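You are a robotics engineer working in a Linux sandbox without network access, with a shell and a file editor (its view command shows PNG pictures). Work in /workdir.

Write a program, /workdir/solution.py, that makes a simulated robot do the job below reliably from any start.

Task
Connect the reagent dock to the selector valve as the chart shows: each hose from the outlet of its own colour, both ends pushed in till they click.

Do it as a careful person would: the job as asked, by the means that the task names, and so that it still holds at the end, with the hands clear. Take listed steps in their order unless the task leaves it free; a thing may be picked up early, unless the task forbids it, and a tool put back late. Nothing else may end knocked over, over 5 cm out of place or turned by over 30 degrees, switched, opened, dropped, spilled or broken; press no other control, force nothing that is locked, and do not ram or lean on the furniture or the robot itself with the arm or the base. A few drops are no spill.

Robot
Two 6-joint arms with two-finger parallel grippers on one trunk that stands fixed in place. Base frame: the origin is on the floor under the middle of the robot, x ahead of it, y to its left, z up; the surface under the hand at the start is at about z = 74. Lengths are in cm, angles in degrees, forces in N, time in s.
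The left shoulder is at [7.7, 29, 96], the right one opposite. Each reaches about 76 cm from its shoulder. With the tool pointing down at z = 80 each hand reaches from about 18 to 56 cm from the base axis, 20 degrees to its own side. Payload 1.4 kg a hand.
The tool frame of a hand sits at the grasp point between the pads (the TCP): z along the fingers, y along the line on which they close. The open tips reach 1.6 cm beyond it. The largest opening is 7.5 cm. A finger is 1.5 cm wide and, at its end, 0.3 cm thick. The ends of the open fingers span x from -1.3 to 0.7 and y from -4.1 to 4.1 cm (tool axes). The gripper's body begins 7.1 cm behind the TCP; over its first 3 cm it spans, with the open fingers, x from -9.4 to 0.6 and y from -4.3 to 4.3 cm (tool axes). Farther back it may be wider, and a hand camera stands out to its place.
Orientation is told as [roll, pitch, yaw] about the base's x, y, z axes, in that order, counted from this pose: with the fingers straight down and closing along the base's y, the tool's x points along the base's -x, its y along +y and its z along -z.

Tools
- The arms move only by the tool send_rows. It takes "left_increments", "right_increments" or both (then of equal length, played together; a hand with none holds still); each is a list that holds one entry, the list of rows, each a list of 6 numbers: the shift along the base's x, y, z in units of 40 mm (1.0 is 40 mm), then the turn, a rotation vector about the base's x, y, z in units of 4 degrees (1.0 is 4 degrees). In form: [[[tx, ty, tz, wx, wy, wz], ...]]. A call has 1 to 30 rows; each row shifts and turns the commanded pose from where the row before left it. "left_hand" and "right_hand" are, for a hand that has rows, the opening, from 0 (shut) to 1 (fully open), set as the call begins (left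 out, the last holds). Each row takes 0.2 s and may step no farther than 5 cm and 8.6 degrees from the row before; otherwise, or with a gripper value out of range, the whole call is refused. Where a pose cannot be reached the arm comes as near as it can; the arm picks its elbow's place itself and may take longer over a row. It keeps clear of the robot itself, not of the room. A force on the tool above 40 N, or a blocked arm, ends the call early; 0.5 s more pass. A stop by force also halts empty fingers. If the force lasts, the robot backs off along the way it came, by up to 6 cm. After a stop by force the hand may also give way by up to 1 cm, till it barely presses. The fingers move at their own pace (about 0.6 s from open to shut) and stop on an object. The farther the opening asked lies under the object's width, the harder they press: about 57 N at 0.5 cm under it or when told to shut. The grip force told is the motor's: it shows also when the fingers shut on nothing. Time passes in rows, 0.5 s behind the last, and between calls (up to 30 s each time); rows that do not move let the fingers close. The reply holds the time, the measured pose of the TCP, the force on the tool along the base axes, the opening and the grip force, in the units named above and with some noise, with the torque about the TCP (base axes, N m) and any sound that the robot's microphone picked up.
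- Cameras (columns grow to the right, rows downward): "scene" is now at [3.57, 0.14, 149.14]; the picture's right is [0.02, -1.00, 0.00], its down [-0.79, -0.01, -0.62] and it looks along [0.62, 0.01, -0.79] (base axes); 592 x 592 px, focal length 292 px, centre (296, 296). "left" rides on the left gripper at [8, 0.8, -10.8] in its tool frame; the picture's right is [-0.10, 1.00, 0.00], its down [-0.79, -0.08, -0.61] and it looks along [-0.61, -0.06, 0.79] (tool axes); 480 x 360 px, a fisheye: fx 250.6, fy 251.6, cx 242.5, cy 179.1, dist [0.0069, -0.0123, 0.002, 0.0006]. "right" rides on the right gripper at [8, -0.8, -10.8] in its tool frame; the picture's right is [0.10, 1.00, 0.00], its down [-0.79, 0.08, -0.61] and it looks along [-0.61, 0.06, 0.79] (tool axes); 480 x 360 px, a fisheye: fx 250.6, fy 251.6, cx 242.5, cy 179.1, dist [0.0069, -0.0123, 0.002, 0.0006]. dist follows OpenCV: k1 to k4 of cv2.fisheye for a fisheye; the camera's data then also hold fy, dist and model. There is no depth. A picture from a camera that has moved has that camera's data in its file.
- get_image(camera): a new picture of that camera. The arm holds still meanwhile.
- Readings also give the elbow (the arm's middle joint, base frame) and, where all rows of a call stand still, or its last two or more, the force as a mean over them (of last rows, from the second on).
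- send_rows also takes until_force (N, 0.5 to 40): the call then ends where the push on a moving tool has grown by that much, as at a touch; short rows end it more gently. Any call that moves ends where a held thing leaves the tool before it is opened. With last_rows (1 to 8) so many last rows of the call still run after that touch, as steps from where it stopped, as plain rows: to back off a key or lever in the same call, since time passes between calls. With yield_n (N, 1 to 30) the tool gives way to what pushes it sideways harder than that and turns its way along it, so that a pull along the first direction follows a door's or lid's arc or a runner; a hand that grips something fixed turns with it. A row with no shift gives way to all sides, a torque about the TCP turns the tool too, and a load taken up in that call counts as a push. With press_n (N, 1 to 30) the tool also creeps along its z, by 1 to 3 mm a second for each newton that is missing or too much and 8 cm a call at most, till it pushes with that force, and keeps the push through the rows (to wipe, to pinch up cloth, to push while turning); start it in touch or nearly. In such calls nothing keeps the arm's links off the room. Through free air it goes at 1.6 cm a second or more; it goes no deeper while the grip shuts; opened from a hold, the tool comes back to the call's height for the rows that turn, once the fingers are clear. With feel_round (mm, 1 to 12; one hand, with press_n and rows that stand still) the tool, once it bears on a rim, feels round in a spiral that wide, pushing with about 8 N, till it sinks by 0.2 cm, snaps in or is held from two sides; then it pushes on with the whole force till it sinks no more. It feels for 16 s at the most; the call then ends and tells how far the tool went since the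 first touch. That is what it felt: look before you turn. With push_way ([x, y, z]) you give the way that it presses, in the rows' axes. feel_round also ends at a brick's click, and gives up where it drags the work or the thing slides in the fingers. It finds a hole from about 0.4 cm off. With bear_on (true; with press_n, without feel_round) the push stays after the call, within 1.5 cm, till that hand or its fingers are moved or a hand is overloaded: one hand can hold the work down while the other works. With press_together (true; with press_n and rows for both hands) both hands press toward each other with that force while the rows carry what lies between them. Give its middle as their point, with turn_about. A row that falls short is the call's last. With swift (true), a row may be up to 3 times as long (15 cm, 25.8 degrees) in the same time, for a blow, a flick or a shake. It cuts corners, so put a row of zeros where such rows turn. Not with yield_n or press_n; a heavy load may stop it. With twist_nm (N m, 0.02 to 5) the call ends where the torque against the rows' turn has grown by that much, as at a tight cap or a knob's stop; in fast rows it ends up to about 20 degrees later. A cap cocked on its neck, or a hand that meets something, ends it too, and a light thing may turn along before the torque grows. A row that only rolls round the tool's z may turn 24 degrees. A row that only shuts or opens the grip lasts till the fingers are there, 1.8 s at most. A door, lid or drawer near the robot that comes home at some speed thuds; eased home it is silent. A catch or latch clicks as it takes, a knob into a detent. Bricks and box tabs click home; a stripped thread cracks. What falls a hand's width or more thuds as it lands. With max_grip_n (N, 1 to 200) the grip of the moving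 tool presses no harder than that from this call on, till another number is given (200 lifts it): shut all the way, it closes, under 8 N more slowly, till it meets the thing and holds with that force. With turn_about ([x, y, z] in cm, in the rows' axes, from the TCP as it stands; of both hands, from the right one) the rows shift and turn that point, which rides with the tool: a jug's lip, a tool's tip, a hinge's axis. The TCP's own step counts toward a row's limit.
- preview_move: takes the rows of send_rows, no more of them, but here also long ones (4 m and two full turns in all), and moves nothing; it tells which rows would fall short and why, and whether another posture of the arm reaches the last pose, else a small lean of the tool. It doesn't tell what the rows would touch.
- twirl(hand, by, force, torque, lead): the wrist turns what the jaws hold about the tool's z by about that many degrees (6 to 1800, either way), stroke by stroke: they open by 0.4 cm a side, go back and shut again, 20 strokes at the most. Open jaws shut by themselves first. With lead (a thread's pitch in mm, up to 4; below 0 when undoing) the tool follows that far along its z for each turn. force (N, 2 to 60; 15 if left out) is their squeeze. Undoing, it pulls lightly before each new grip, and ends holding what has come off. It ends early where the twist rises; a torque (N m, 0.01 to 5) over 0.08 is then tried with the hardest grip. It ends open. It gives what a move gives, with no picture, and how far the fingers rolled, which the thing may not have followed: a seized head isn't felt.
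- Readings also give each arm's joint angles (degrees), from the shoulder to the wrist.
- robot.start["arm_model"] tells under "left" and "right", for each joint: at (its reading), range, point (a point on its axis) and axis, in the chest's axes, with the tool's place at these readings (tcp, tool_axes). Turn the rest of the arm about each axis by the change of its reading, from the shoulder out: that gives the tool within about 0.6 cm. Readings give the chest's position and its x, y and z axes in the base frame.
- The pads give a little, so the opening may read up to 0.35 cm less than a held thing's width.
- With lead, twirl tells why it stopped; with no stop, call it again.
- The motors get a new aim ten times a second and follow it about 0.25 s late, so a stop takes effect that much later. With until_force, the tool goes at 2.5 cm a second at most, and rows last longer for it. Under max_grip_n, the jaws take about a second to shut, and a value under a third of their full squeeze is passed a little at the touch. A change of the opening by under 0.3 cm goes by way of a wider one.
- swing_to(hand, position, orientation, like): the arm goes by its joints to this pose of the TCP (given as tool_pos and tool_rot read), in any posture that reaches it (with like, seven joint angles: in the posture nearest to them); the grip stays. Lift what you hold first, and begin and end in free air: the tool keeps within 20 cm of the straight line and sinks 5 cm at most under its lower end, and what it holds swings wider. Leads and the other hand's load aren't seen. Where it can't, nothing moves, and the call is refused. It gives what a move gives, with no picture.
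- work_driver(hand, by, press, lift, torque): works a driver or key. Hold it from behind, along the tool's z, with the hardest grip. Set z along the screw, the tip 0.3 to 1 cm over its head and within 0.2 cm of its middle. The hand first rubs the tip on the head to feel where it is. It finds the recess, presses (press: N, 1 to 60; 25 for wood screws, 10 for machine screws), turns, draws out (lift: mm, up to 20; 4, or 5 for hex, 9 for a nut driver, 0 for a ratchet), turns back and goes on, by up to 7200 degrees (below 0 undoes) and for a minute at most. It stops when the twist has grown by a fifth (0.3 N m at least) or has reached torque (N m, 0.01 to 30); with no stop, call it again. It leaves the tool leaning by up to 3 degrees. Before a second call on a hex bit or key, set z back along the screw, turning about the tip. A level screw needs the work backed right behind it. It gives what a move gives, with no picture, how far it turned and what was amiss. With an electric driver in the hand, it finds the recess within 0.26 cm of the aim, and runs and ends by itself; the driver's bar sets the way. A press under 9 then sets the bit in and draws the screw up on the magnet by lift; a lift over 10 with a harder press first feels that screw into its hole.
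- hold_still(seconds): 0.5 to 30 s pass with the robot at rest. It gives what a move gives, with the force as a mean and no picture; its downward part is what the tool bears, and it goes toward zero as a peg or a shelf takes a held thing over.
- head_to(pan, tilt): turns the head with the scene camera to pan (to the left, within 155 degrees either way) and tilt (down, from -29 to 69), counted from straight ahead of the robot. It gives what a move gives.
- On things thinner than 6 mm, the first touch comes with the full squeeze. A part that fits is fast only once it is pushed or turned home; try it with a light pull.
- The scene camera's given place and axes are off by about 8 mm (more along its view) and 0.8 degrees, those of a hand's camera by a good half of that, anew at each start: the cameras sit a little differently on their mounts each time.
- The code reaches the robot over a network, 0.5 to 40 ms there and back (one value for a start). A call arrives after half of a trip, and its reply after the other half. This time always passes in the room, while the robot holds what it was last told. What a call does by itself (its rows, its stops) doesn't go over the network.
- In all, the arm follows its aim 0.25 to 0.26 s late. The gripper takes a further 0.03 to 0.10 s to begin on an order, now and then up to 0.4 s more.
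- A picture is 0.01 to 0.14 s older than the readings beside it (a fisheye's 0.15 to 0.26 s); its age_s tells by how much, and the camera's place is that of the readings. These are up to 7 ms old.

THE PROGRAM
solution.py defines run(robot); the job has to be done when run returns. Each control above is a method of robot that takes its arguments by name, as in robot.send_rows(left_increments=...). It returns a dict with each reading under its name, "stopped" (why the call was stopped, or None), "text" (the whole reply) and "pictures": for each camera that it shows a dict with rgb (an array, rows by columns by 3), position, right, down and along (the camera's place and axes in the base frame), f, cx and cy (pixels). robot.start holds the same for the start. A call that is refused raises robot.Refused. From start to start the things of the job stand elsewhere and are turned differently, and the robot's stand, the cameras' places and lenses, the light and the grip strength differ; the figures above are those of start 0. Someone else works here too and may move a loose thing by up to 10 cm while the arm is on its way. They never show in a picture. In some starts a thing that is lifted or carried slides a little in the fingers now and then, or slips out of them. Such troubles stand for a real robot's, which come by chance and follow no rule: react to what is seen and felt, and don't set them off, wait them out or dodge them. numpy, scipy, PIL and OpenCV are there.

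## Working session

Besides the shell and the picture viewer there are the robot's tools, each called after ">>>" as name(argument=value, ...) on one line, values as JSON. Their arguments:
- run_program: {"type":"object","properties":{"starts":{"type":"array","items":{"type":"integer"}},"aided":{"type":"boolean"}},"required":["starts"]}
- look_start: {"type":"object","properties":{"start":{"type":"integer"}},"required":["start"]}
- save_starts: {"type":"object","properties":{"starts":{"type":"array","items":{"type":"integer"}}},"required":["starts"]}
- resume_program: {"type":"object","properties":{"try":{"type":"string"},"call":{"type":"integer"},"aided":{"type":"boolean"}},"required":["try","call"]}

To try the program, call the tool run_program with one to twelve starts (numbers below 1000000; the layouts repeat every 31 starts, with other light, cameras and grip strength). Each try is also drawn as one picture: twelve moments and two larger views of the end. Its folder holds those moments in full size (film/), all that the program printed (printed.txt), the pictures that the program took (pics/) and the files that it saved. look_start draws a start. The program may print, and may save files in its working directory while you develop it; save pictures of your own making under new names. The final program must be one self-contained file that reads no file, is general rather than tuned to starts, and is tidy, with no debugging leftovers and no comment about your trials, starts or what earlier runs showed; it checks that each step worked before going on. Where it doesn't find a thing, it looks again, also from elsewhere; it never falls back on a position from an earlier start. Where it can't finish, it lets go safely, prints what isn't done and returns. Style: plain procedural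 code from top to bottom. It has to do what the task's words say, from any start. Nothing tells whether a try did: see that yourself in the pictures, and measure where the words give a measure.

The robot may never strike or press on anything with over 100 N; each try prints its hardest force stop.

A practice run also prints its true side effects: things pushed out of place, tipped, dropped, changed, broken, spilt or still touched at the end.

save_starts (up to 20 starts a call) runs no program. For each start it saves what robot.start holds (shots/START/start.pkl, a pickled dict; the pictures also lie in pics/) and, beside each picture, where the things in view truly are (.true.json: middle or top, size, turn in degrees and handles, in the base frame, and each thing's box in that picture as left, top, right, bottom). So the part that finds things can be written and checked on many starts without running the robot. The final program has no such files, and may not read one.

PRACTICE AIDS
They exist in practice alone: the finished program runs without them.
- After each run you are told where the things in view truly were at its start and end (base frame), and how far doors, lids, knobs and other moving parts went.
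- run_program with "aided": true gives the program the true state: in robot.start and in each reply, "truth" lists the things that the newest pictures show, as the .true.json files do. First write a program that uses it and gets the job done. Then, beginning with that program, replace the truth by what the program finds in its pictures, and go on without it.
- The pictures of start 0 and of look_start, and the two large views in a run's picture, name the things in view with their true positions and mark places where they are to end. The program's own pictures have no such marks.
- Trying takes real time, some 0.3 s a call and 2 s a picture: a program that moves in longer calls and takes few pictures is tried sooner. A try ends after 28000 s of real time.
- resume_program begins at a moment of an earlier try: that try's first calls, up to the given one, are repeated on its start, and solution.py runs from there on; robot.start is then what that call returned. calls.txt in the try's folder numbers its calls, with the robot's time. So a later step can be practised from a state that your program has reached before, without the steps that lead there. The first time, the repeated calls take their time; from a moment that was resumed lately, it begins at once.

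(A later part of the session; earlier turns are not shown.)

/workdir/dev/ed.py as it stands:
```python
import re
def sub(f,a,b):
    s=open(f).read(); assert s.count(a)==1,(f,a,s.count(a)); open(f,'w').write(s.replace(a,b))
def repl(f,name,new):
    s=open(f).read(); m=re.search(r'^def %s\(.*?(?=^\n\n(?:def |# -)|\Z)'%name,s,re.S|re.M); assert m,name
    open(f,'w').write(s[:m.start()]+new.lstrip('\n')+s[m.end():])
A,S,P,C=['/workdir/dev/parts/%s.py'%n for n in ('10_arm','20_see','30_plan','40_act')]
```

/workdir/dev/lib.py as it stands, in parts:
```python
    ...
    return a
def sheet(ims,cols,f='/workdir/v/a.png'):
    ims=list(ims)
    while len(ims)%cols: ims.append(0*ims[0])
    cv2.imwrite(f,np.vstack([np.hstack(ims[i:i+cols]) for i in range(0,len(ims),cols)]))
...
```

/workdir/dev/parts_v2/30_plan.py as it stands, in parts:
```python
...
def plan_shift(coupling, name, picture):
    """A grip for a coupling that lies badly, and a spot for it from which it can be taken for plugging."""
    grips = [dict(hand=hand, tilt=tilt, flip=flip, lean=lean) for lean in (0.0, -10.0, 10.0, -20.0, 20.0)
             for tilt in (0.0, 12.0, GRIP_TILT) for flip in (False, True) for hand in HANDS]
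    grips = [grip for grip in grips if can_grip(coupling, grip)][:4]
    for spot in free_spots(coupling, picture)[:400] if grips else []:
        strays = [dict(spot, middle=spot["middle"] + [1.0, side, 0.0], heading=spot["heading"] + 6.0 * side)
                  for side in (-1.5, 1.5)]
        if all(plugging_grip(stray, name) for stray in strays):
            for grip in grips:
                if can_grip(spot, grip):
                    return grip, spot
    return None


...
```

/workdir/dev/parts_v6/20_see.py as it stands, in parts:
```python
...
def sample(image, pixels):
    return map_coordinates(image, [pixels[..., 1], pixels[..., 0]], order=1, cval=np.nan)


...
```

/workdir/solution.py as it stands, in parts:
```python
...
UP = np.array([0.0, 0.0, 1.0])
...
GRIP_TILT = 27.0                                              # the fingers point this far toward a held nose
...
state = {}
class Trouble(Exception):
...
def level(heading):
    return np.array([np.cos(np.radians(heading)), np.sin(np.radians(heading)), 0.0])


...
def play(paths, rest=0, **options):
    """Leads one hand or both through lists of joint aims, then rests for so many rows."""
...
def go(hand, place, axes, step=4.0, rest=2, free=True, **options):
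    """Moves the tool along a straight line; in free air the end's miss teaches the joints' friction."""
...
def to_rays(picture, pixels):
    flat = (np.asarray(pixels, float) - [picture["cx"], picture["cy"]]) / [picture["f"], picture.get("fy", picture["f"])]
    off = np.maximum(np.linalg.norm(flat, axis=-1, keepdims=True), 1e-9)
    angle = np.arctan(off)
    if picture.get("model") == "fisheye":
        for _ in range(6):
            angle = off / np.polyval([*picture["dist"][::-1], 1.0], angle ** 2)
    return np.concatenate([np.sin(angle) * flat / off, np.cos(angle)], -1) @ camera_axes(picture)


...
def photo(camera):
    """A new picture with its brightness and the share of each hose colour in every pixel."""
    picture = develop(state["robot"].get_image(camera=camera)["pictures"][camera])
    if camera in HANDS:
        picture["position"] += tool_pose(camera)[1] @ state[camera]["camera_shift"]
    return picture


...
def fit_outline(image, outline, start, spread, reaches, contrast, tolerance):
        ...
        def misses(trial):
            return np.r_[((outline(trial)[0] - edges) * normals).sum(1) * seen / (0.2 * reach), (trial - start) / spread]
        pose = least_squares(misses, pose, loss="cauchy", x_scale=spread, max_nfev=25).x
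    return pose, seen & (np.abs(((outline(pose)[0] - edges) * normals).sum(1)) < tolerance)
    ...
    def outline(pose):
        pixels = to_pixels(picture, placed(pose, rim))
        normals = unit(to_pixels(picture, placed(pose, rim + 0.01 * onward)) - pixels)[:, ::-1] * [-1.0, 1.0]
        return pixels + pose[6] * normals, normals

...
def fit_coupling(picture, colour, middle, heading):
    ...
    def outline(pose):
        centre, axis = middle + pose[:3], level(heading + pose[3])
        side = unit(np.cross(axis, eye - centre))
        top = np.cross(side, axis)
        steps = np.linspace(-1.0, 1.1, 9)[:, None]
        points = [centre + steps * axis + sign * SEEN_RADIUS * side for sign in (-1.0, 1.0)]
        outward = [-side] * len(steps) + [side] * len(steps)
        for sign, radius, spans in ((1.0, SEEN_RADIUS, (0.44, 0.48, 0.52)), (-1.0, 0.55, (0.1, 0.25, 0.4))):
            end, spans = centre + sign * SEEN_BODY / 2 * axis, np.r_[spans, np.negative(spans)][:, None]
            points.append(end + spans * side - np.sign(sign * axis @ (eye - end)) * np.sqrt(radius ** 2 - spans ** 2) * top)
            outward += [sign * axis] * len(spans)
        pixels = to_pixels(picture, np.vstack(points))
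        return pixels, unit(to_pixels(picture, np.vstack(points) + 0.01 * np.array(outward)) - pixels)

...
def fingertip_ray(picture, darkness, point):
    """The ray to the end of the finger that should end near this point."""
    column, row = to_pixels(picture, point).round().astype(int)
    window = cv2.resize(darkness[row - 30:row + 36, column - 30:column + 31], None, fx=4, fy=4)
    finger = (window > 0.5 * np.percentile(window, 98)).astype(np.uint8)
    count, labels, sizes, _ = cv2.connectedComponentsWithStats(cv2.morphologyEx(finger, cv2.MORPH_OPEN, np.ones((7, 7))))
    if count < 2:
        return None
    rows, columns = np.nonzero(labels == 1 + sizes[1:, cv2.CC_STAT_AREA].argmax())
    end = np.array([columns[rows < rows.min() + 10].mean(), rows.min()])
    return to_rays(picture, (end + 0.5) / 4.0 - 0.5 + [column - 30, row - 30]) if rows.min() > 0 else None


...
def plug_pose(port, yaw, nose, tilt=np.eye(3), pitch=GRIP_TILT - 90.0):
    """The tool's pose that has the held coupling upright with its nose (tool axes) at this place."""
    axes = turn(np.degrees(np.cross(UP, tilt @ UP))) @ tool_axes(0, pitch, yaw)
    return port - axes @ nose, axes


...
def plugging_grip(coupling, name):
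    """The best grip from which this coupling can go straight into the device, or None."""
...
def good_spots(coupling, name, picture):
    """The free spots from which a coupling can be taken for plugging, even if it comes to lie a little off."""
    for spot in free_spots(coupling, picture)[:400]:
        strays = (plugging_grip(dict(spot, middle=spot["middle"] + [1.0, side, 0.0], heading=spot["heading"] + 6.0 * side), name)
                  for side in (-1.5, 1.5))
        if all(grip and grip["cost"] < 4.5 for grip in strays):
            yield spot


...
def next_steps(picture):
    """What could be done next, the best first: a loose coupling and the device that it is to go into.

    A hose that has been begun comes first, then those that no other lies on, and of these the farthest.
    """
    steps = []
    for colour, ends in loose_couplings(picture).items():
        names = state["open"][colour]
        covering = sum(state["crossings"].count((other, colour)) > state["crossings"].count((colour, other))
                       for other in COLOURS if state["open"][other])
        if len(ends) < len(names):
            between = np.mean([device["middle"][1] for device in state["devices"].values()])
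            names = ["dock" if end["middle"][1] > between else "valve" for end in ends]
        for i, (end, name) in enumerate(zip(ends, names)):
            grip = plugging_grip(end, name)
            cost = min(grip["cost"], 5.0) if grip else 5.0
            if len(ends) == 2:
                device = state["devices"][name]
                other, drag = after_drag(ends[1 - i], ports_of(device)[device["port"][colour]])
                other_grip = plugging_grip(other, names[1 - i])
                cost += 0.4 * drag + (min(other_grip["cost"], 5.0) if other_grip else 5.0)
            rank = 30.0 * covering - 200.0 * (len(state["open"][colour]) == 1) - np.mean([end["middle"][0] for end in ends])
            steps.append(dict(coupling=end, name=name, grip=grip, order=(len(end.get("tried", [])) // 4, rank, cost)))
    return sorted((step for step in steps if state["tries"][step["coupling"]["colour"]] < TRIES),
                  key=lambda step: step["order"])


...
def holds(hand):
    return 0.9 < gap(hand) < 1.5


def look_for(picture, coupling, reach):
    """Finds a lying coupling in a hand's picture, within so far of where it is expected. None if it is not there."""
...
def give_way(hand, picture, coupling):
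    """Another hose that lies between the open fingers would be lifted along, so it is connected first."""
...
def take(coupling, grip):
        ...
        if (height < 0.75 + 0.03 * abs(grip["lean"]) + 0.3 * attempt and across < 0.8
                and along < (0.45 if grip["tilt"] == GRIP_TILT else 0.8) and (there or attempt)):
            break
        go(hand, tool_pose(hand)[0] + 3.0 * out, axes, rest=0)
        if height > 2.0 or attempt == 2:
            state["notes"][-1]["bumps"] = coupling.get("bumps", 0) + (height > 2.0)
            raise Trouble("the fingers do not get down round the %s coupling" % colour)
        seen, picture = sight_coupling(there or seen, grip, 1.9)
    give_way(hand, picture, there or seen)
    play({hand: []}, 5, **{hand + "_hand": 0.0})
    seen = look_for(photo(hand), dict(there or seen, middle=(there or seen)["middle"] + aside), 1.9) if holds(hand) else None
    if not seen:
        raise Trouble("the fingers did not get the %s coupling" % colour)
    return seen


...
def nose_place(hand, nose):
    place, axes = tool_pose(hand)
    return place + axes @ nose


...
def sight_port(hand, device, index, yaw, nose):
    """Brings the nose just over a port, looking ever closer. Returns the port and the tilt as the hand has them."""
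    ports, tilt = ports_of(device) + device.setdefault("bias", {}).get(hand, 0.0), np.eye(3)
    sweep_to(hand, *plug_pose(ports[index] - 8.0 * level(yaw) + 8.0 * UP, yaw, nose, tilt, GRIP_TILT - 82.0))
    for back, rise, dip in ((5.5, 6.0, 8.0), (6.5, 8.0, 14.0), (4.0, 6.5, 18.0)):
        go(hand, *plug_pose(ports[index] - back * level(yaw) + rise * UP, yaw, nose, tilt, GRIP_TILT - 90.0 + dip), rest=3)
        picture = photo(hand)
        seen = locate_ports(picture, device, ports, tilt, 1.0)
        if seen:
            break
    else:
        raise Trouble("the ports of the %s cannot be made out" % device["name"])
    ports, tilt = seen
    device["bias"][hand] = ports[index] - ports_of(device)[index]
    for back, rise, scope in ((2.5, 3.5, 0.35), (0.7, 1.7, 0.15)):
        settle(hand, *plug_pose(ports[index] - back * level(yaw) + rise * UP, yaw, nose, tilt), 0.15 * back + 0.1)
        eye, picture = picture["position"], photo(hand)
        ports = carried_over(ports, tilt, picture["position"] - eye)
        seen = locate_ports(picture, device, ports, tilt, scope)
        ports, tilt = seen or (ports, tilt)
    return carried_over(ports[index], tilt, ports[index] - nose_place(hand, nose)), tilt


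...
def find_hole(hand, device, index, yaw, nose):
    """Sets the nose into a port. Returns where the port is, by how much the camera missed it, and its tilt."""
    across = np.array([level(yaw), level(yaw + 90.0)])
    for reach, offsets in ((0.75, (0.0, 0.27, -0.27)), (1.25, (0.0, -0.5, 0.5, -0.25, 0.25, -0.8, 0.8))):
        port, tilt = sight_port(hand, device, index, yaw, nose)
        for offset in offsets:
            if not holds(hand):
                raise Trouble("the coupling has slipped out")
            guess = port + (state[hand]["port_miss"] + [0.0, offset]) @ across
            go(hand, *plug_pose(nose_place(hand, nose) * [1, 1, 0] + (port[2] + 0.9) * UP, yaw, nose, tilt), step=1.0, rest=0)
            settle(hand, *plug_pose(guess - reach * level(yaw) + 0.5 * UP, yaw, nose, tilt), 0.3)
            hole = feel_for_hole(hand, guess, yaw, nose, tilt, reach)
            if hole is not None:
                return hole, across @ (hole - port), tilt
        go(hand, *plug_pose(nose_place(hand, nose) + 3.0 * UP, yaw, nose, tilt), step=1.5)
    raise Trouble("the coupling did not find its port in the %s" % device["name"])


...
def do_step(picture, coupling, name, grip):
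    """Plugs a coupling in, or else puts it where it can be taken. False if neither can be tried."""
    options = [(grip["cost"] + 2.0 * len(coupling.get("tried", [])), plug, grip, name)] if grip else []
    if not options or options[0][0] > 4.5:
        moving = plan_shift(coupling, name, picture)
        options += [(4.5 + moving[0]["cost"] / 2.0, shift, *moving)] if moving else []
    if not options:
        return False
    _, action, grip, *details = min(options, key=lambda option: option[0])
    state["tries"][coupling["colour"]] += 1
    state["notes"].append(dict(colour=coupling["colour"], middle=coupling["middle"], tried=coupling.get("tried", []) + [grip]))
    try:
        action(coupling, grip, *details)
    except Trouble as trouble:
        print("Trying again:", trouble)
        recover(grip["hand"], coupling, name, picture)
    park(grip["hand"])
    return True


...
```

```bash
cd /workdir; cat > /tmp/e.py <<'EOF'
exec(open('/workdir/dev/ed.py').read())
sub(S,'''    flat = (np.asarray(pixels, float) - [picture["cx"], picture["cy"]]) / [picture["f"], picture.get("fy", picture["f"])]
''','''    focal = [picture["f"], picture.get("fy", picture["f"])]
    flat = (np.asarray(pixels, float) - [picture["cx"], picture["cy"]]) / focal
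''')
sub(S,'''            return np.r_[((outline(trial)[0] - edges) * normals).sum(1) * seen / (0.2 * reach), (trial - start) / spread]
''','''            across = ((outline(trial)[0] - edges) * normals).sum(1)
            return np.r_[across * seen / (0.2 * reach), (trial - start) / spread]
''')
sub(S,'''            points.append(end + spans * side - np.sign(sign * axis @ (eye - end)) * np.sqrt(radius ** 2 - spans ** 2) * top)
''','''            bulge = np.sign(sign * axis @ (eye - end)) * np.sqrt(radius ** 2 - spans ** 2)
            points.append(end + spans * side - bulge * top)
''')
sub(S,'''    count, labels, sizes, _ = cv2.connectedComponentsWithStats(cv2.morphologyEx(finger, cv2.MORPH_OPEN, np.ones((7, 7))))
''','''    finger = cv2.morphologyEx(finger, cv2.MORPH_OPEN, np.ones((7, 7)))
    count, labels, sizes, _ = cv2.connectedComponentsWithStats(finger)
''')
sub(P,'''        strays = (plugging_grip(dict(spot, middle=spot["middle"] + [1.0, side, 0.0], heading=spot["heading"] + 6.0 * side), name)
                  for side in (-1.5, 1.5))
        if all(grip and grip["cost"] < 4.5 for grip in strays):
''','''        strays = [dict(spot, middle=spot["middle"] + [1.0, side, 0.0], heading=spot["heading"] + 6.0 * side)
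                  for side in (-1.5, 1.5)]
        if all(grip and grip["cost"] < 4.5 for grip in (plugging_grip(stray, name) for stray in strays)):
''')
sub(P,'''            rank = 30.0 * covering - 200.0 * (len(state["open"][colour]) == 1) - np.mean([end["middle"][0] for end in ends])
''','''            begun = len(state["open"][colour]) == 1
            rank = 30.0 * covering - 200.0 * begun - np.mean([each["middle"][0] for each in ends])
''')
sub(C,'''    give_way(hand, picture, there or seen)
    play({hand: []}, 5, **{hand + "_hand": 0.0})
    seen = look_for(photo(hand), dict(there or seen, middle=(there or seen)["middle"] + aside), 1.9) if holds(hand) else None
''','''    seen = there or seen
    give_way(hand, picture, seen)
    play({hand: []}, 5, **{hand + "_hand": 0.0})
    seen = look_for(photo(hand), dict(seen, middle=seen["middle"] + aside), 1.9) if holds(hand) else None
''')
sub(C,'''        go(hand, *plug_pose(ports[index] - back * level(yaw) + rise * UP, yaw, nose, tilt, GRIP_TILT - 90.0 + dip), rest=3)
''','''        view = ports[index] - back * level(yaw) + rise * UP
        go(hand, *plug_pose(view, yaw, nose, tilt, GRIP_TILT - 90.0 + dip), rest=3)
''')
sub(C,'''            go(hand, *plug_pose(nose_place(hand, nose) * [1, 1, 0] + (port[2] + 0.9) * UP, yaw, nose, tilt), step=1.0, rest=0)
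''','''            raised = nose_place(hand, nose) * [1, 1, 0] + (port[2] + 0.9) * UP
            go(hand, *plug_pose(raised, yaw, nose, tilt), step=1.0, rest=0)
''')
sub(C,'''    state["notes"].append(dict(colour=coupling["colour"], middle=coupling["middle"], tried=coupling.get("tried", []) + [grip]))
''','''    state["notes"].append(dict(colour=coupling["colour"], middle=coupling["middle"],
                               tried=coupling.get("tried", []) + [grip]))
''')
EOF
python3 /tmp/e.py; python3 dev/final.py; python3 -m py_compile solution.py && grep -n "#" solution.py | cut -c1-170; cp solution.py dev/final_v1.py; sha1sum solution.py
```

```text
unused {'run'}
lines 1502 long []
15:# Lengths are in cm, angles in degrees, forces in N.
19:JOINTS = [0, 1, 3, 4, 5, 6]                                   # the joints that move
20:STIFFNESS = np.array([80.0, 80.0, 80.0, 10.0, 10.0, 10.0])    # N m per radian
21:DEAD_BAND = np.array([0.3, 1.4, 1.0, 1.25, 0.85, 0.85])        # how far friction makes a joint trail
24:TOP = 80.2                                                    # the top of the dock and of the valve
25:COLOURS = {"blue": (220, 22, 0.45), "green": (136, 35, 0.32), "red": (1, 11, 0.55),    # hue, its tolerance,
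26:           "purple": (262, 22, 0.28), "orange": (24, 11, 0.5)}                         # vividness
29:RADIUS, BODY, NOSE = 0.7, 3.0, 1.2                            # a coupling's coloured body and its metal nose
30:SEEN_RADIUS, SEEN_BODY = 0.68, 2.9                            # how large its colour shows in a picture
31:NECK = 2.8                                                    # how far behind its middle the hose leaves its collar
32:FINGERTIP = np.array([0.7, 0.0, 1.6])                         # the fingers' corner that the camera sees (tool axes)
33:HOSE_REACH = 45.0                                             # how far from its port a free end can lie
35:CARTRIDGE = 4.36                                              # the width of a cartridge in the dock
36:TRIES = 20                                                    # the most steps spent on one hose
37:GRIP_TILT = 27.0                                              # the fingers point this far toward a held nose
38:CLEAR = 91.0                                                  # the height at which a hand passes over everything
48:# ---------------------------------------------------------------- geometry
79:# ---------------------------------------------------------------- the arms
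296:# ---------------------------------------------------------------- pictures
401:# ---------------------------------------------------------------- the dock, the valve and the chart
553:# ---------------------------------------------------------------- the couplings
629:    # A coupling in the shade looks thinner and so farther off, but it cannot lie under the table.
696:# ---------------------------------------------------------------- planning
827:    # A coupling that has been sliding back is drawn farther each time.
857:    # In a tight grip, one finger slides down a device's face to get behind the coupling or its hose.
861:    # A coupling that points at a device is taken by its hose.
931:# ---------------------------------------------------------------- taking and laying down
1000:        # A finger may have hidden the hose, which tells the coupling's two ends apart.
1089:# ---------------------------------------------------------------- a hose under the dock
1110:    # The inner finger touches the cartridge's top, then hops across it till it sinks into the gap beside it.
1142:            # Once the arm swings, the joints' friction no longer holds it down.
1155:        # A tool that stays turned too far from its aim counts as blocked, so the wrist's lead is cut short.
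1189:# ---------------------------------------------------------------- plugging
1237:        # The harder the soft arm pushes, the lower it reads, though the nose stays where it is.
1285:        # Leading the joints on keeps the push upright. A click that took more than the first push is pushed after.
1298:        # A stop at a touch takes the whole push off: the commanded pose comes to lie where the tool is.
1336:            # It clicked only as the push was taken off, so it is pushed once more to sit fully home.
1369:# ---------------------------------------------------------------- the job
ecc380b3147ff97a1e7dd5594ecaa5b9abe486d8  solution.py
```

```bash
cd /workdir; python3 -c "
import random; r=random.SystemRandom(); lay=r.sample(range(31),24)
s=[31*r.randrange(40,30000)+l for l in lay]; print(s[:12],lay[:12]); print(s[12:],lay[12:])"
```

```text
[511919, 834617, 751383, 606610, 628442, 390062, 439264, 865838, 219375, 791778, 778361, 247404] [16, 4, 5, 2, 10, 20, 25, 8, 19, 7, 13, 24]
[674404, 733692, 356740, 78514, 620496, 792939, 926478, 573590, 97904, 462413, 591506, 800077] [30, 15, 23, 22, 0, 21, 12, 28, 6, 17, 26, 29]
```

>>> run_program(starts=[511919,834617,751383,606610,628442,390062,439264,865838,219375,791778,778361,247404])

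```text
start 511919: the program ran to its end; ended at 591 s after 458 calls; force stops 0; side effects: none; picture: runs/053_start511919/film.png
truly, at the start (base frame, cm): blue hose middle [24.4, 0.8, 74.4]; blue coupling middle [24.3, 27.2, 74.7], turned -13.0 degrees; blue coupling middle [27.4, -25.9, 74.6], turned -3.0 degrees; green hose middle [41.3, 1.2, 74.4]; green coupling middle [38.7, 27.9, 74.7], turned -1.0 degrees; green coupling middle [47.2, -25.2, 74.6], turned 8.0 degrees; red hose middle [25.7, 14.4, 74.3]; red coupling middle [29.9, 41.3, 74.7], turned -7.0 degrees; red coupling middle [22.9, -12.3, 74.6], turned 4.0 degrees; purple hose middle [41.1, 14.7, 74.3]; purple coupling middle [39.6, 40.8, 74.7], turned 10.0 degrees; purple coupling middle [29.0, -5.1, 74.7], turned -76.0 degrees; orange hose middle [34.3, 7.5, 74.3]; orange coupling middle [35.5, 34.8, 74.7], turned 0.0 degrees; orange coupling middle [33.7, -19.7, 74.6], turned -2.0 degrees; reagent dock middle [52.4, 26.5, 77.3], turned -92.0 degrees
truly, at the end (base frame, cm): blue hose middle [49.6, 19.8, 84.6]; blue coupling middle [48.6, 37.1, 81.3], turned -160.0 degrees; blue coupling middle [52.0, 0.3, 81.4], turned -155.0 degrees; green hose middle [55.6, 12.3, 86.9]; green coupling middle [48.4, 31.9, 81.4], turned 158.0 degrees; green coupling middle [52.0, -8.1, 81.4], turned -142.0 degrees; red hose middle [48.0, 18.8, 83.2]; red coupling middle [48.2, 26.7, 81.4], turned -160.0 degrees; red coupling middle [52.0, 4.6, 81.4], turned -156.0 degrees; purple hose middle [55.4, 6.5, 86.7]; purple coupling middle [48.0, 21.5, 81.4], turned 143.0 degrees; purple coupling middle [52.0, -12.3, 81.4], turned -111.0 degrees; orange hose middle [50.3, 2.2,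 82.2]; orange coupling middle [47.7, 16.3, 81.4], turned 154.0 degrees; orange coupling middle [52.0, -3.9, 81.4], turned -158.0 degrees; head block middle [30.0, 62.6, 74.7], turned -90.0 degrees

start 834617: the program ran to its end; ended at 632 s after 485 calls; force stops 0; side effects: none; picture: runs/053_start834617/film.png
truly, at the start (base frame, cm): blue hose middle [30.0, 22.2, 74.3]; blue coupling middle [29.3, 49.5, 74.7], turned 3.0 degrees; blue coupling middle [31.1, -5.0, 74.6], turned 2.0 degrees; green hose middle [40.3, 8.4, 74.5]; green coupling middle [33.3, 33.1, 74.8], turned -148.0 degrees; green coupling middle [42.0, -18.7, 74.7], turned -175.0 degrees; red hose middle [25.8, 10.2, 74.3]; red coupling middle [24.4, 37.4, 74.7], turned 5.0 degrees; red coupling middle [27.7, -17.0, 74.6], turned 4.0 degrees; purple hose middle [40.0, 18.9, 74.3]; purple coupling middle [38.2, 45.9, 74.6], turned -172.0 degrees; purple coupling middle [39.4, -8.1, 74.7], turned -175.0 degrees; orange hose middle [33.7, 14.4, 74.3]; orange coupling middle [34.5, 41.7, 74.7], turned 0.0 degrees; orange coupling middle [33.5, -12.8, 74.6], turned -1.0 degrees; reagent dock middle [52.7, 29.8, 77.3], turned -86.0 degrees
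truly, at the end (base frame, cm): blue hose middle [46.7, 24.4, 82.0]; blue coupling middle [47.7, 39.8, 81.3], turned -152.0 degrees; blue coupling middle [49.2, 6.0, 81.4], turned -162.0 degrees; green hose middle [46.9, 16.7, 81.2]; green coupling middle [48.1, 34.6, 81.4], turned -109.0 degrees; green coupling middle [48.5, -2.4, 81.4], turned 172.0 degrees; red hose middle [46.8, 24.3, 82.2]; red coupling middle [48.4, 29.5, 81.4], turned -154.0 degrees; red coupling middle [49.5, 10.1, 81.4], turned -161.0 degrees; purple hose middle [53.3, 11.8, 84.4]; purple coupling middle [48.8, 24.3, 81.4], turned -168.0 degrees; purple coupling middle [48.1, -6.6, 81.4], turned -118.0 degrees; orange hose middle [57.6, 10.0, 85.6]; orange coupling middle [49.2, 19.1, 81.4], turned 163.0 degrees; orange coupling middle [48.8, 1.7, 81.4], turned -163.0 degrees; reagent dock middle [52.7, 29.8, 77.3], turned -86.0 degrees

start 751383: the program ran to its end; ended at 567 s after 423 calls; force stops 0; side effects: none; picture: runs/053_start751383/film.png
truly, at the start (base frame, cm): blue hose middle [31.7, 2.0, 74.3]; blue coupling middle [32.0, 29.3, 74.7], turned 1.0 degrees; blue coupling middle [32.0, -25.3, 74.6], turned 0.0 degrees; green hose middle [39.9, -12.6, 74.3]; green coupling middle [38.3, 14.4, 74.7], turned 3.0 degrees; green coupling middle [43.2, -39.5, 74.6], turned 3.0 degrees; red hose middle [27.2, -8.5, 74.3]; red coupling middle [22.9, 18.5, 74.7], turned 10.0 degrees; red coupling middle [31.9, -35.3, 74.6], turned 9.0 degrees; purple hose middle [39.5, -3.0, 74.3]; purple coupling middle [40.7, 24.2, 74.7], turned 0.0 degrees; purple coupling middle [39.6, -30.0, 74.6], turned 11.0 degrees; orange hose middle [36.4, -2.9, 74.3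]; orange coupling middle [37.0, 24.4, 74.7], turned 0.0 degrees; orange coupling middle [36.3, -30.1, 74.6], turned -1.0 degrees; reagent dock middle [52.3, 14.9, 77.3], turned -93.0 degrees
truly, at the end (base frame, cm): blue hose middle [48.8, 9.7, 85.0]; blue coupling middle [48.7, 25.6, 81.3], turned -162.0 degrees; blue coupling middle [48.5, -10.0, 81.4], turned -159.0 degrees; green hose middle [53.2, 0.5, 85.5]; green coupling middle [48.4, 20.4, 81.4], turned 152.0 degrees; green coupling middle [48.6, -18.4, 81.4], turned -156.0 degrees; red hose middle [47.2, 8.9, 83.4]; red coupling middle [48.1, 15.2, 81.4], turned -161.0 degrees; red coupling middle [48.4, -5.8, 81.4], turned -159.0 degrees; purple hose middle [46.0, -5.7, 81.3]; purple coupling middle [47.8, 10.0, 81.4], turned 143.0 degrees; purple coupling middle [48.7, -22.6, 81.4], turned -161.0 degrees; orange hose middle [45.6, -6.6, 81.1]; orange coupling middle [47.5, 4.8, 81.4], turned 151.0 degrees; orange coupling middle [48.5, -14.2, 81.4], turned -159.0 degrees; head block middle [30.0, 52.6, 74.7], turned -90.0 degrees

start 606610: the program ran to its end; ended at 648 s after 496 calls; force stops 0; side effects: none; picture: runs/053_start606610/film.png
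truly, at the start (base frame, cm): blue hose middle [31.3, 9.2, 74.3]; blue coupling middle [32.0, 36.4, 74.7], turned 0.0 degrees; blue coupling middle [31.0, -18.1, 74.6], turned -1.0 degrees; green hose middle [38.5, -2.0, 74.3]; green coupling middle [38.8, 25.3, 74.7], turned 1.0 degrees; green coupling middle [38.8, -29.3, 74.6], turned 0.0 degrees; red hose middle [27.6, -0.4, 74.3]; red coupling middle [29.0, 26.8, 74.7], turned -1.0 degrees; red coupling middle [26.8, -27.6, 74.6], turned -2.0 degrees; purple hose middle [41.9, 0.0, 74.3]; purple coupling middle [42.2, 27.3, 74.7], turned 1.0 degrees; purple coupling middle [42.2, -27.3, 74.6], turned 0.0 degrees; orange hose middle [34.2, 1.0, 74.3]; orange coupling middle [34.9, 28.2, 74.7], turned 0.0 degrees; orange coupling middle [33.9, -26.3, 74.6], turned -1.0 degrees; head block middle [30.0, 52.6, 74.7], turned -90.0 degrees
truly, at the end (base frame, cm): blue hose middle [48.1, 9.3, 83.8]; blue coupling middle [49.6, 26.9, 81.4], turned 148.0 degrees; blue coupling middle [50.9, -9.2, 81.4], turned 155.0 degrees; green hose middle [54.9, 3.1, 87.4]; green coupling middle [49.1, 21.7, 81.4], turned 177.0 degrees; green coupling middle [50.7, -17.5, 81.4], turned -158.0 degrees; red hose middle [45.9, 7.8, 81.3]; red coupling middle [48.5, 16.5, 81.4], turned -168.0 degrees; red coupling middle [51.0, -4.9, 81.4], turned -158.0 degrees; purple hose middle [56.3, -4.7, 86.9]; purple coupling middle [48.0, 11.4, 81.4], turned 148.0 degrees; purple coupling middle [50.6, -21.8, 81.4], turned -157.0 degrees; orange hose middle [48.5, -5.6, 81.7]; orange coupling middle [47.5, 6.2, 81.4], turned 148.0 degrees; orange coupling middle [50.8, -13.4, 81.4], turned -113.0 degrees; head block middle [30.0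, 52.6, 74.7], turned -90.0 degrees

start 628442: the program ran to its end; ended at 826 s after 640 calls; force stops 0; side effects: none; picture: runs/053_start628442/film.png
truly, at the start (base frame, cm): blue hose middle [38.5, 24.9, 74.4]; blue coupling middle [45.7, 50.7, 74.6], turned -13.0 degrees; blue coupling middle [35.5, -1.9, 74.6], turned -8.0 degrees; green hose middle [44.6, 5.5, 74.3]; green coupling middle [44.8, 32.7, 74.7], turned 1.0 degrees; green coupling middle [44.7, -21.8, 74.6], turned 0.0 degrees; red hose middle [30.0, 14.8, 74.3]; red coupling middle [28.6, 42.0, 74.7], turned 5.0 degrees; red coupling middle [31.9, -12.4, 74.6], turned 3.0 degrees; purple hose middle [48.1, 22.6, 74.3]; purple coupling middle [50.2, 49.8, 74.7], turned -3.0 degrees; purple coupling middle [46.5, -4.6, 74.6], turned -4.0 degrees; orange hose middle [41.5, 15.0, 74.3]; orange coupling middle [40.0, 41.6, 74.6], turned 21.0 degrees; orange coupling middle [38.9, -12.0, 74.6], turned -4.0 degrees; reagent dock middle [57.8, 30.1, 77.3], turned -88.0 degrees
truly, at the end (base frame, cm): blue hose middle [55.5, 21.4, 86.9]; blue coupling middle [53.1, 40.3, 81.4], turned 160.0 degrees; blue coupling middle [55.8, 4.2, 81.4], turned 164.0 degrees; green hose middle [59.9, 16.5, 87.1]; green coupling middle [53.3, 35.1, 81.4], turned -166.0 degrees; green coupling middle [56.0, -4.2, 81.4], turned -156.0 degrees; red hose middle [53.1, 24.2, 82.8]; red coupling middle [53.6, 30.0, 81.4], turned -156.0 degrees; red coupling middle [55.6, 8.4, 81.4], turned -157.0 degrees; purple hose middle [57.1, 11.7, 84.6]; purple coupling middle [53.8, 24.8, 81.4], turned -165.0 degrees; purple coupling middle [56.0, -8.4, 81.4], turned -96.0 degrees; orange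 hose middle [55.5, 16.1, 83.9]; orange coupling middle [46.9, 33.1, 75.7], turned -128.0 degrees; orange coupling middle [55.9, 0.0, 81.4], turned 43.0 degrees
Trying again: the fingers do not get down round the blue coupling
Trying again: the orange coupling sits badly in the fingers
Trying again: the orange coupling does not lie as it seemed to
Not done: the orange hose is not in the dock.

start 390062: the program ran to its end; ended at 652 s after 502 calls; force stops 0; side effects: none; picture: runs/053_start390062/film.png
truly, at the start (base frame, cm): blue hose middle [31.7, 7.0, 74.3]; blue coupling middle [32.0, 34.3, 74.7], turned 1.0 degrees; blue coupling middle [32.0, -20.3, 74.6], turned 0.0 degrees; green hose middle [38.5, 3.0, 74.3]; green coupling middle [38.8, 30.3, 74.7], turned 1.0 degrees; green coupling middle [38.8, -24.3, 74.6], turned 0.0 degrees; red hose middle [27.6, -2.3, 74.3]; red coupling middle [25.9, 24.9, 74.7], turned 5.0 degrees; red coupling middle [29.7, -29.5, 74.6], turned 4.0 degrees; purple hose middle [42.1, 0.8, 74.3]; purple coupling middle [42.3, 28.1, 74.7], turned 1.0 degrees; purple coupling middle [42.4, -26.4, 74.6], turned 0.0 degrees; orange hose middle [35.1, 6.0, 74.3]; orange coupling middle [35.4, 33.3, 74.7], turned 1.0 degrees; orange coupling middle [35.4, -21.3, 74.6], turned 0.0 degrees; reagent dock middle [52.9, 20.8, 77.3], turned -86.0 degrees
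truly, at the end (base frame, cm): blue hose middle [56.2, 15.6, 87.5]; blue coupling middle [47.9, 30.9, 81.4], turned -111.0 degrees; blue coupling middle [53.1, -4.4, 81.4], turned -165.0 degrees; green hose middle [55.2, 8.0, 87.3]; green coupling middle [48.3, 25.7, 81.4], turned -156.0 degrees; green coupling middle [51.6, -12.7, 81.4], turned -166.0 degrees; red hose middle [49.2, 12.3, 83.3]; red coupling middle [48.7, 20.5, 81.4], turned -155.0 degrees; red coupling middle [53.8, -0.2, 81.4], turned -166.0 degrees; purple hose middle [57.4, -0.2, 85.5]; purple coupling middle [49.1, 15.3, 81.4], turned 155.0 degrees; purple coupling middle [50.9, -16.8, 81.4], turned -121.0 degrees; orange hose middle [50.9, -0.7, 81.9]; orange coupling middle [49.5, 10.1, 81.4], turned 161.0 degrees; orange coupling middle [52.4, -8.6, 81.4], turned -120.0 degrees; head block middle [30.0, 57.6, 74.7], turned -90.0 degrees
Trying again: the fingers did not get the purple coupling

start 439264: the program ran to its end; ended at 582 s after 443 calls; force stops 0; side effects: none; picture: runs/053_start439264/film.png
truly, at the start (base frame, cm): blue hose middle [27.4, -0.6, 74.4]; blue coupling middle [24.6, 26.2, 74.7], turned 1.0 degrees; blue coupling middle [31.9, -27.3, 74.6], turned 8.0 degrees; green hose middle [40.2, 2.4, 74.3]; green coupling middle [37.7, 29.6, 74.7], turned 7.0 degrees; green coupling middle [43.1, -24.7, 74.6], turned 6.0 degrees; red hose middle [27.1, 13.1, 74.3]; red coupling middle [28.0, 40.3, 74.7], turned -1.0 degrees; red coupling middle [26.4, -14.0, 74.6], turned 2.0 degrees; purple hose middle [41.0, 9.8, 74.3]; purple coupling middle [39.5, 37.0, 74.7], turned 4.0 degrees; purple coupling middle [43.0, -17.4, 74.6],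 turned 4.0 degrees; orange hose middle [34.1, 10.4, 74.3]; orange coupling middle [34.6, 37.7, 74.7], turned 0.0 degrees; orange coupling middle [34.2, -16.8, 74.6], turned 0.0 degrees; reagent dock middle [52.4, 25.1, 77.3], turned -92.0 degrees
truly, at the end (base frame, cm): blue hose middle [49.1, 20.0, 84.9]; blue coupling middle [48.5, 35.6, 81.4], turned -162.0 degrees; blue coupling middle [49.2, 0.6, 81.4], turned -157.0 degrees; green hose middle [54.0, 12.5, 88.1]; green coupling middle [48.3, 30.4, 81.4], turned -160.0 degrees; green coupling middle [49.3, -7.8, 81.4], turned -157.0 degrees; red hose middle [48.5, 9.5, 83.7]; red coupling middle [48.1, 25.2, 81.4], turned 155.0 degrees; red coupling middle [49.0, 4.8, 81.4], turned 159.0 degrees; purple hose middle [47.0, 3.2, 80.3]; purple coupling middle [48.0, 20.0, 81.4], turned 156.0 degrees; purple coupling middle [49.4, -12.0, 81.4], turned -140.0 degrees; orange hose middle [47.5, 3.5, 81.8]; orange coupling middle [47.8, 14.8, 81.4], turned 155.0 degrees; orange coupling middle [49.2, -3.6, 81.4], turned -157.0 degrees; head block middle [30.0, 62.6, 74.7], turned -90.0 degrees

start 865838: the program ran to its end; ended at 602 s after 459 calls; force stops 0; side effects: none; picture: runs/053_start865838/film.png
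truly, at the start (base frame, cm): blue hose middle [37.1, 12.6, 74.3]; blue coupling middle [38.8, 39.8, 74.7], turned -2.0 degrees; blue coupling middle [35.8, -14.6, 74.6], turned -3.0 degrees; green hose middle [40.0, -7.4, 74.3]; green coupling middle [43.0, 19.7, 74.7], turned -5.0 degrees; green coupling middle [37.4, -34.6, 74.6], turned -6.0 degrees; red hose middle [30.0, -1.8, 74.3]; red coupling middle [30.0, 25.4, 74.7], turned 2.0 degrees; red coupling middle [30.5, -29.1, 74.6], turned 1.0 degrees; purple hose middle [47.1, 0.6, 74.3]; purple coupling middle [47.5, 27.8, 74.7], turned 0.0 degrees; purple coupling middle [47.2, -26.7, 74.6], turned 0.0 degrees; orange hose middle [44.6, 12.3, 74.3]; orange coupling middle [45.0, 39.5, 74.7], turned 0.0 degrees; orange coupling middle [44.6, -15.0, 74.6], turned 0.0 degrees; selector valve middle [63.8, -10.3, 78.2], turned -90.0 degrees
truly, at the end (base frame, cm): blue hose middle [54.2, 13.7, 85.2]; blue coupling middle [53.1, 29.0, 81.4], turned -154.0 degrees; blue coupling middle [52.4, -6.0, 81.4], turned -156.0 degrees; green hose middle [58.2, 5.5, 87.3]; green coupling middle [53.5, 23.8, 81.4], turned -154.0 degrees; green coupling middle [52.3, -14.4, 81.4], turned -156.0 degrees; red hose middle [51.8, 11.6, 81.1]; red coupling middle [54.0, 18.6, 81.4], turned 161.0 degrees; red coupling middle [52.4, -1.8, 81.4], turned -155.0 degrees; purple hose middle [51.3, -1.5, 81.4]; purple coupling middle [54.5, 13.4, 81.4], turned 148.0 degrees; purple coupling middle [52.3, -18.6, 81.4], turned 171.0 degrees; orange hose middle [54.7, 1.1, 80.9]; orange coupling middle [55.0, 8.3, 81.4], turned 162.0 degrees; orange coupling middle [52.3, -10.2, 81.4], turned -110.0 degrees; head block middle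 [35.0, 57.6, 74.7], turned -90.0 degrees

start 219375: the program ran to its end; ended at 576 s after 445 calls; force stops 0; side effects: none; picture: runs/053_start219375/film.png
truly, at the start (base frame, cm): blue hose middle [29.3, -5.1, 74.3]; blue coupling middle [29.1, 22.2, 74.7], turned 2.0 degrees; blue coupling middle [30.0, -32.3, 74.6], turned 1.0 degrees; green hose middle [42.4, -6.5, 74.3]; green coupling middle [42.3, 20.8, 74.7], turned 2.0 degrees; green coupling middle [43.0, -33.7, 74.6], turned 1.0 degrees; red hose middle [33.7, -3.4, 74.3]; red coupling middle [33.2, 23.9, 74.7], turned 3.0 degrees; red coupling middle [34.6, -30.6, 74.6], turned 2.0 degrees; purple hose middle [45.1, 0.0, 74.3]; purple coupling middle [45.6, 27.2, 74.7], turned 0.0 degrees; purple coupling middle [45.1, -27.3, 74.6], turned 0.0 degrees; orange hose middle [40.0, 0.5, 74.3]; orange coupling middle [39.6, 27.8, 74.7], turned 2.0 degrees; orange coupling middle [40.8, -26.7, 74.6], turned 1.0 degrees; reagent dock middle [57.4, 15.8, 77.3], turned -94.0 degrees
truly, at the end (base frame, cm): blue hose middle [52.3, 9.6, 84.2]; blue coupling middle [54.0, 26.5, 81.4], turned -164.0 degrees; blue coupling middle [54.4, -9.6, 81.4], turned -170.0 degrees; green hose middle [58.2, 2.4, 88.2]; green coupling middle [53.5, 21.3, 81.4], turned -167.0 degrees; green coupling middle [53.3, -17.9, 81.4], turned -167.0 degrees; red hose middle [51.1, 7.1, 81.8]; red coupling middle [53.2, 16.1, 81.4], turned -167.0 degrees; red coupling middle [55.0, -5.5, 81.4], turned -169.0 degrees; purple hose middle [60.1, -6.0, 85.8]; purple coupling middle [52.8, 11.0, 81.4], turned 148.0 degrees; purple coupling middle [52.8, -22.1, 81.4], turned -167.0 degrees; orange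 hose middle [53.5, -7.3, 82.6]; orange coupling middle [52.4, 5.8, 81.4], turned 150.0 degrees; orange coupling middle [53.9, -13.8, 81.4], turned -164.0 degrees; head block middle [35.0, 52.6, 74.7], turned -90.0 degrees

start 791778: the program ran to its end; ended at 739 s after 574 calls; force stops 0; side effects: none; picture: runs/053_start791778/film.png
truly, at the start (base frame, cm): blue hose middle [31.7, 17.0, 74.3]; blue coupling middle [32.0, 44.3, 74.7], turned 1.0 degrees; blue coupling middle [32.0, -10.3, 74.6], turned 0.0 degrees; green hose middle [41.1, 5.5, 74.3]; green coupling middle [40.3, 32.7, 74.7], turned 3.0 degrees; green coupling middle [42.3, -21.7, 74.6], turned 2.0 degrees; red hose middle [25.3, 10.0, 74.3]; red coupling middle [27.9, 37.2, 74.7], turned -4.0 degrees; red coupling middle [23.2, -17.1, 74.6], turned -5.0 degrees; purple hose middle [46.4, 23.3, 74.3]; purple coupling middle [50.3, 50.3, 74.7], turned -7.0 degrees; purple coupling middle [46.8, -3.5, 74.6], turned 12.0 degrees; orange hose middle [36.8, 14.6, 74.3]; orange coupling middle [38.0, 41.9, 74.7], turned -1.0 degrees; orange coupling middle [36.1, -12.6, 74.6], turned -2.0 degrees; reagent dock middle [53.7, 29.6, 77.3], turned -86.0 degrees
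truly, at the end (base frame, cm): blue hose middle [52.4, 24.3, 84.8]; blue coupling middle [53.0, 40.1, 81.4], turned -169.0 degrees; blue coupling middle [51.0, 4.6, 81.4], turned -163.0 degrees; green hose middle [56.5, 16.3, 87.8]; green coupling middle [52.4, 34.9, 81.4], turned -166.0 degrees; green coupling middle [50.3, -3.8, 81.4], turned -155.0 degrees; red hose middle [50.6, 23.8, 82.9]; red coupling middle [51.9, 29.7, 81.4], turned -168.0 degrees; red coupling middle [51.3, 8.8, 81.4], turned -161.0 degrees; purple hose middle [57.2, 9.1, 84.1]; purple coupling middle [51.2, 24.6, 81.4], turned 149.0 degrees; purple coupling middle [50.0, -8.0, 81.4], turned -113.0 degrees; orange hose middle [48.5, 7.8, 81.1]; orange coupling middle [50.6, 19.4, 81.4], turned 141.0 degrees; orange coupling middle [50.6, 0.4, 81.4], turned -162.0 degrees; reagent dock middle [56.0, 29.3, 77.3], turned -96.0 degrees
Trying again: the fingers do not get down round the green coupling

start 778361: the program ran to its end; ended at 967 s after 758 calls; force stops 0; side effects: none; picture: runs/053_start778361/film.png
truly, at the start (base frame, cm): blue hose middle [31.6, 17.0, 74.4]; blue coupling middle [32.0, 44.3, 74.7], turned 1.0 degrees; blue coupling middle [32.0, -10.2, 74.6], turned 0.0 degrees; green hose middle [38.5, 8.2, 74.3]; green coupling middle [37.7, 35.5, 74.7], turned 2.0 degrees; green coupling middle [40.1, -19.0, 74.6], turned 3.0 degrees; red hose middle [26.3, 7.8, 74.3]; red coupling middle [27.9, 35.0, 74.7], turned -2.0 degrees; red coupling middle [25.4, -19.4, 74.6], turned -4.0 degrees; purple hose middle [45.6, 21.8, 74.2]; purple coupling middle [48.4, 48.9, 74.7], turned -10.0 degrees; purple coupling middle [43.3, -5.3,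 74.6], turned -5.0 degrees; orange hose middle [31.8, 18.8, 74.3]; orange coupling middle [38.5, 44.9, 74.7], turned -13.0 degrees; orange coupling middle [33.6, -5.1, 74.7], turned 42.0 degrees; reagent dock middle [51.6, 30.5, 77.3], turned -90.0 degrees
truly, at the end (base frame, cm): blue hose middle [47.2, 25.0, 82.0]; blue coupling middle [51.5, 41.7, 81.4], turned -169.0 degrees; blue coupling middle [49.1, 6.0, 81.4], turned -160.0 degrees; green hose middle [54.4, 17.6, 88.5]; green coupling middle [50.6, 36.6, 81.4], turned -167.0 degrees; green coupling middle [48.8, -2.5, 81.4], turned -161.0 degrees; red hose middle [46.4, 20.2, 82.5]; red coupling middle [49.6, 31.4, 81.4], turned 103.0 degrees; red coupling middle [49.3, 10.1, 81.4], turned -162.0 degrees; purple hose middle [54.9, 11.1, 85.9]; purple coupling middle [48.8, 26.3, 81.4], turned 148.0 degrees; purple coupling middle [48.6, -6.7, 81.4], turned -115.0 degrees; orange hose middle [47.7, 15.1, 83.2]; orange coupling middle [47.8, 21.2, 81.4], turned 146.0 degrees; orange coupling middle [49.0, 1.7, 81.4], turned 19.0 degrees; reagent dock middle [53.9, 30.7, 77.3], turned -100.0 degrees
Trying again: the fingers did not get the orange coupling
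Trying again: the orange coupling sits badly in the fingers

start 247404: the program ran to its end; ended at 953 s after 740 calls; force stops 0; side effects: none; picture: runs/053_start247404/film.png
truly, at the start (base frame, cm): blue hose middle [39.0, 26.8, 74.3]; blue coupling middle [43.4, 53.7, 74.7], turned -8.0 degrees; blue coupling middle [36.1, -0.1, 74.7], turned -3.0 degrees; green hose middle [38.7, 5.5, 74.3]; green coupling middle [42.7, 32.5, 74.7], turned -7.0 degrees; green coupling middle [35.1, -21.4, 74.6], turned -6.0 degrees; red hose middle [33.9, 14.6, 74.7]; red coupling middle [32.7, 41.7, 74.6], turned 2.0 degrees; red coupling middle [41.1, -11.0, 74.6], turned 29.0 degrees; purple hose middle [47.7, 10.6, 74.3]; purple coupling middle [48.1, 37.8, 74.7], turned 0.0 degrees; purple coupling middle [47.8, -16.7, 74.6], turned 0.0 degrees; orange hose middle [35.4, 7.3, 74.3]; orange coupling middle [29.9, 33.5, 74.6], turned 25.0 degrees; orange coupling middle [40.7, -19.3, 74.6], turned 4.0 degrees; reagent dock middle [58.4, 29.2, 77.3], turned -94.0 degrees
truly, at the end (base frame, cm): blue hose middle [61.9, 24.5, 84.0]; blue coupling middle [54.9, 39.9, 81.4], turned -116.0 degrees; blue coupling middle [57.6, 5.6, 81.4], turned -168.0 degrees; green hose middle [54.8, 16.9, 85.7]; green coupling middle [54.5, 34.7, 81.4], turned -161.0 degrees; green coupling middle [55.2, -2.4, 81.4], turned -172.0 degrees; red hose middle [52.9, 17.7, 80.1]; red coupling middle [54.2, 29.5, 81.4], turned 64.0 degrees; red coupling middle [58.8, 9.6, 81.4], turned -66.0 degrees; purple hose middle [55.0, 9.4, 81.3]; purple coupling middle [53.8, 24.3, 81.4], turned 153.0 degrees; purple coupling middle [54.1, -6.5, 81.4], turned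 -169.0 degrees; orange hose middle [54.2, 13.4, 81.0]; orange coupling middle [53.4, 19.1, 81.4], turned 153.0 degrees; orange coupling middle [56.5, 1.5, 81.4], turned -159.0 degrees
```

```bash
cd /workdir; cat > dev/sc.py <<'EOF'
# sc.py RUN first count cols : montage of a run's scene pictures
import cv2,glob,numpy as np,sys
fs=sorted(glob.glob('/workdir/runs/%s/pics/*_scene.png'%sys.argv[1]),key=lambda f:int(f.split('/')[-1].split('_')[0]))
print([f.split('/')[-1].split('_')[0] for f in fs])
a,n,c=map(int,sys.argv[2:5]); ims=[]
for f in fs[a:][:n]:
    im=cv2.imread(f)[215:400,90:370]
    im=np.clip(im*(150/np.median(im)),0,255).astype(np.uint8)
    im=cv2.resize(im,None,fx=2,fy=2,interpolation=cv2.INTER_CUBIC)
    cv2.putText(im,f.split('/')[-1],(5,20),0,0.6,(0,120,255),2); ims.append(im)
while len(ims)%c: ims.append(0*ims[0])
cv2.imwrite('/workdir/v/a.png',np.vstack([np.hstack(ims[i:i+c]) for i in range(0,len(ims),c)]))
EOF
python3 dev/sc.py 053_start628442 7 12 3; ls runs/053_start628442
```

```text
['000', '010', '011', '012', '041', '092', '141', '187', '212', '309', '328', '354', '462', '506', '526', '568', '611', '652', '654', '657', '672', '674', '677']
calls.txt
film
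film.png
pics
printed.txt
solution.py
```

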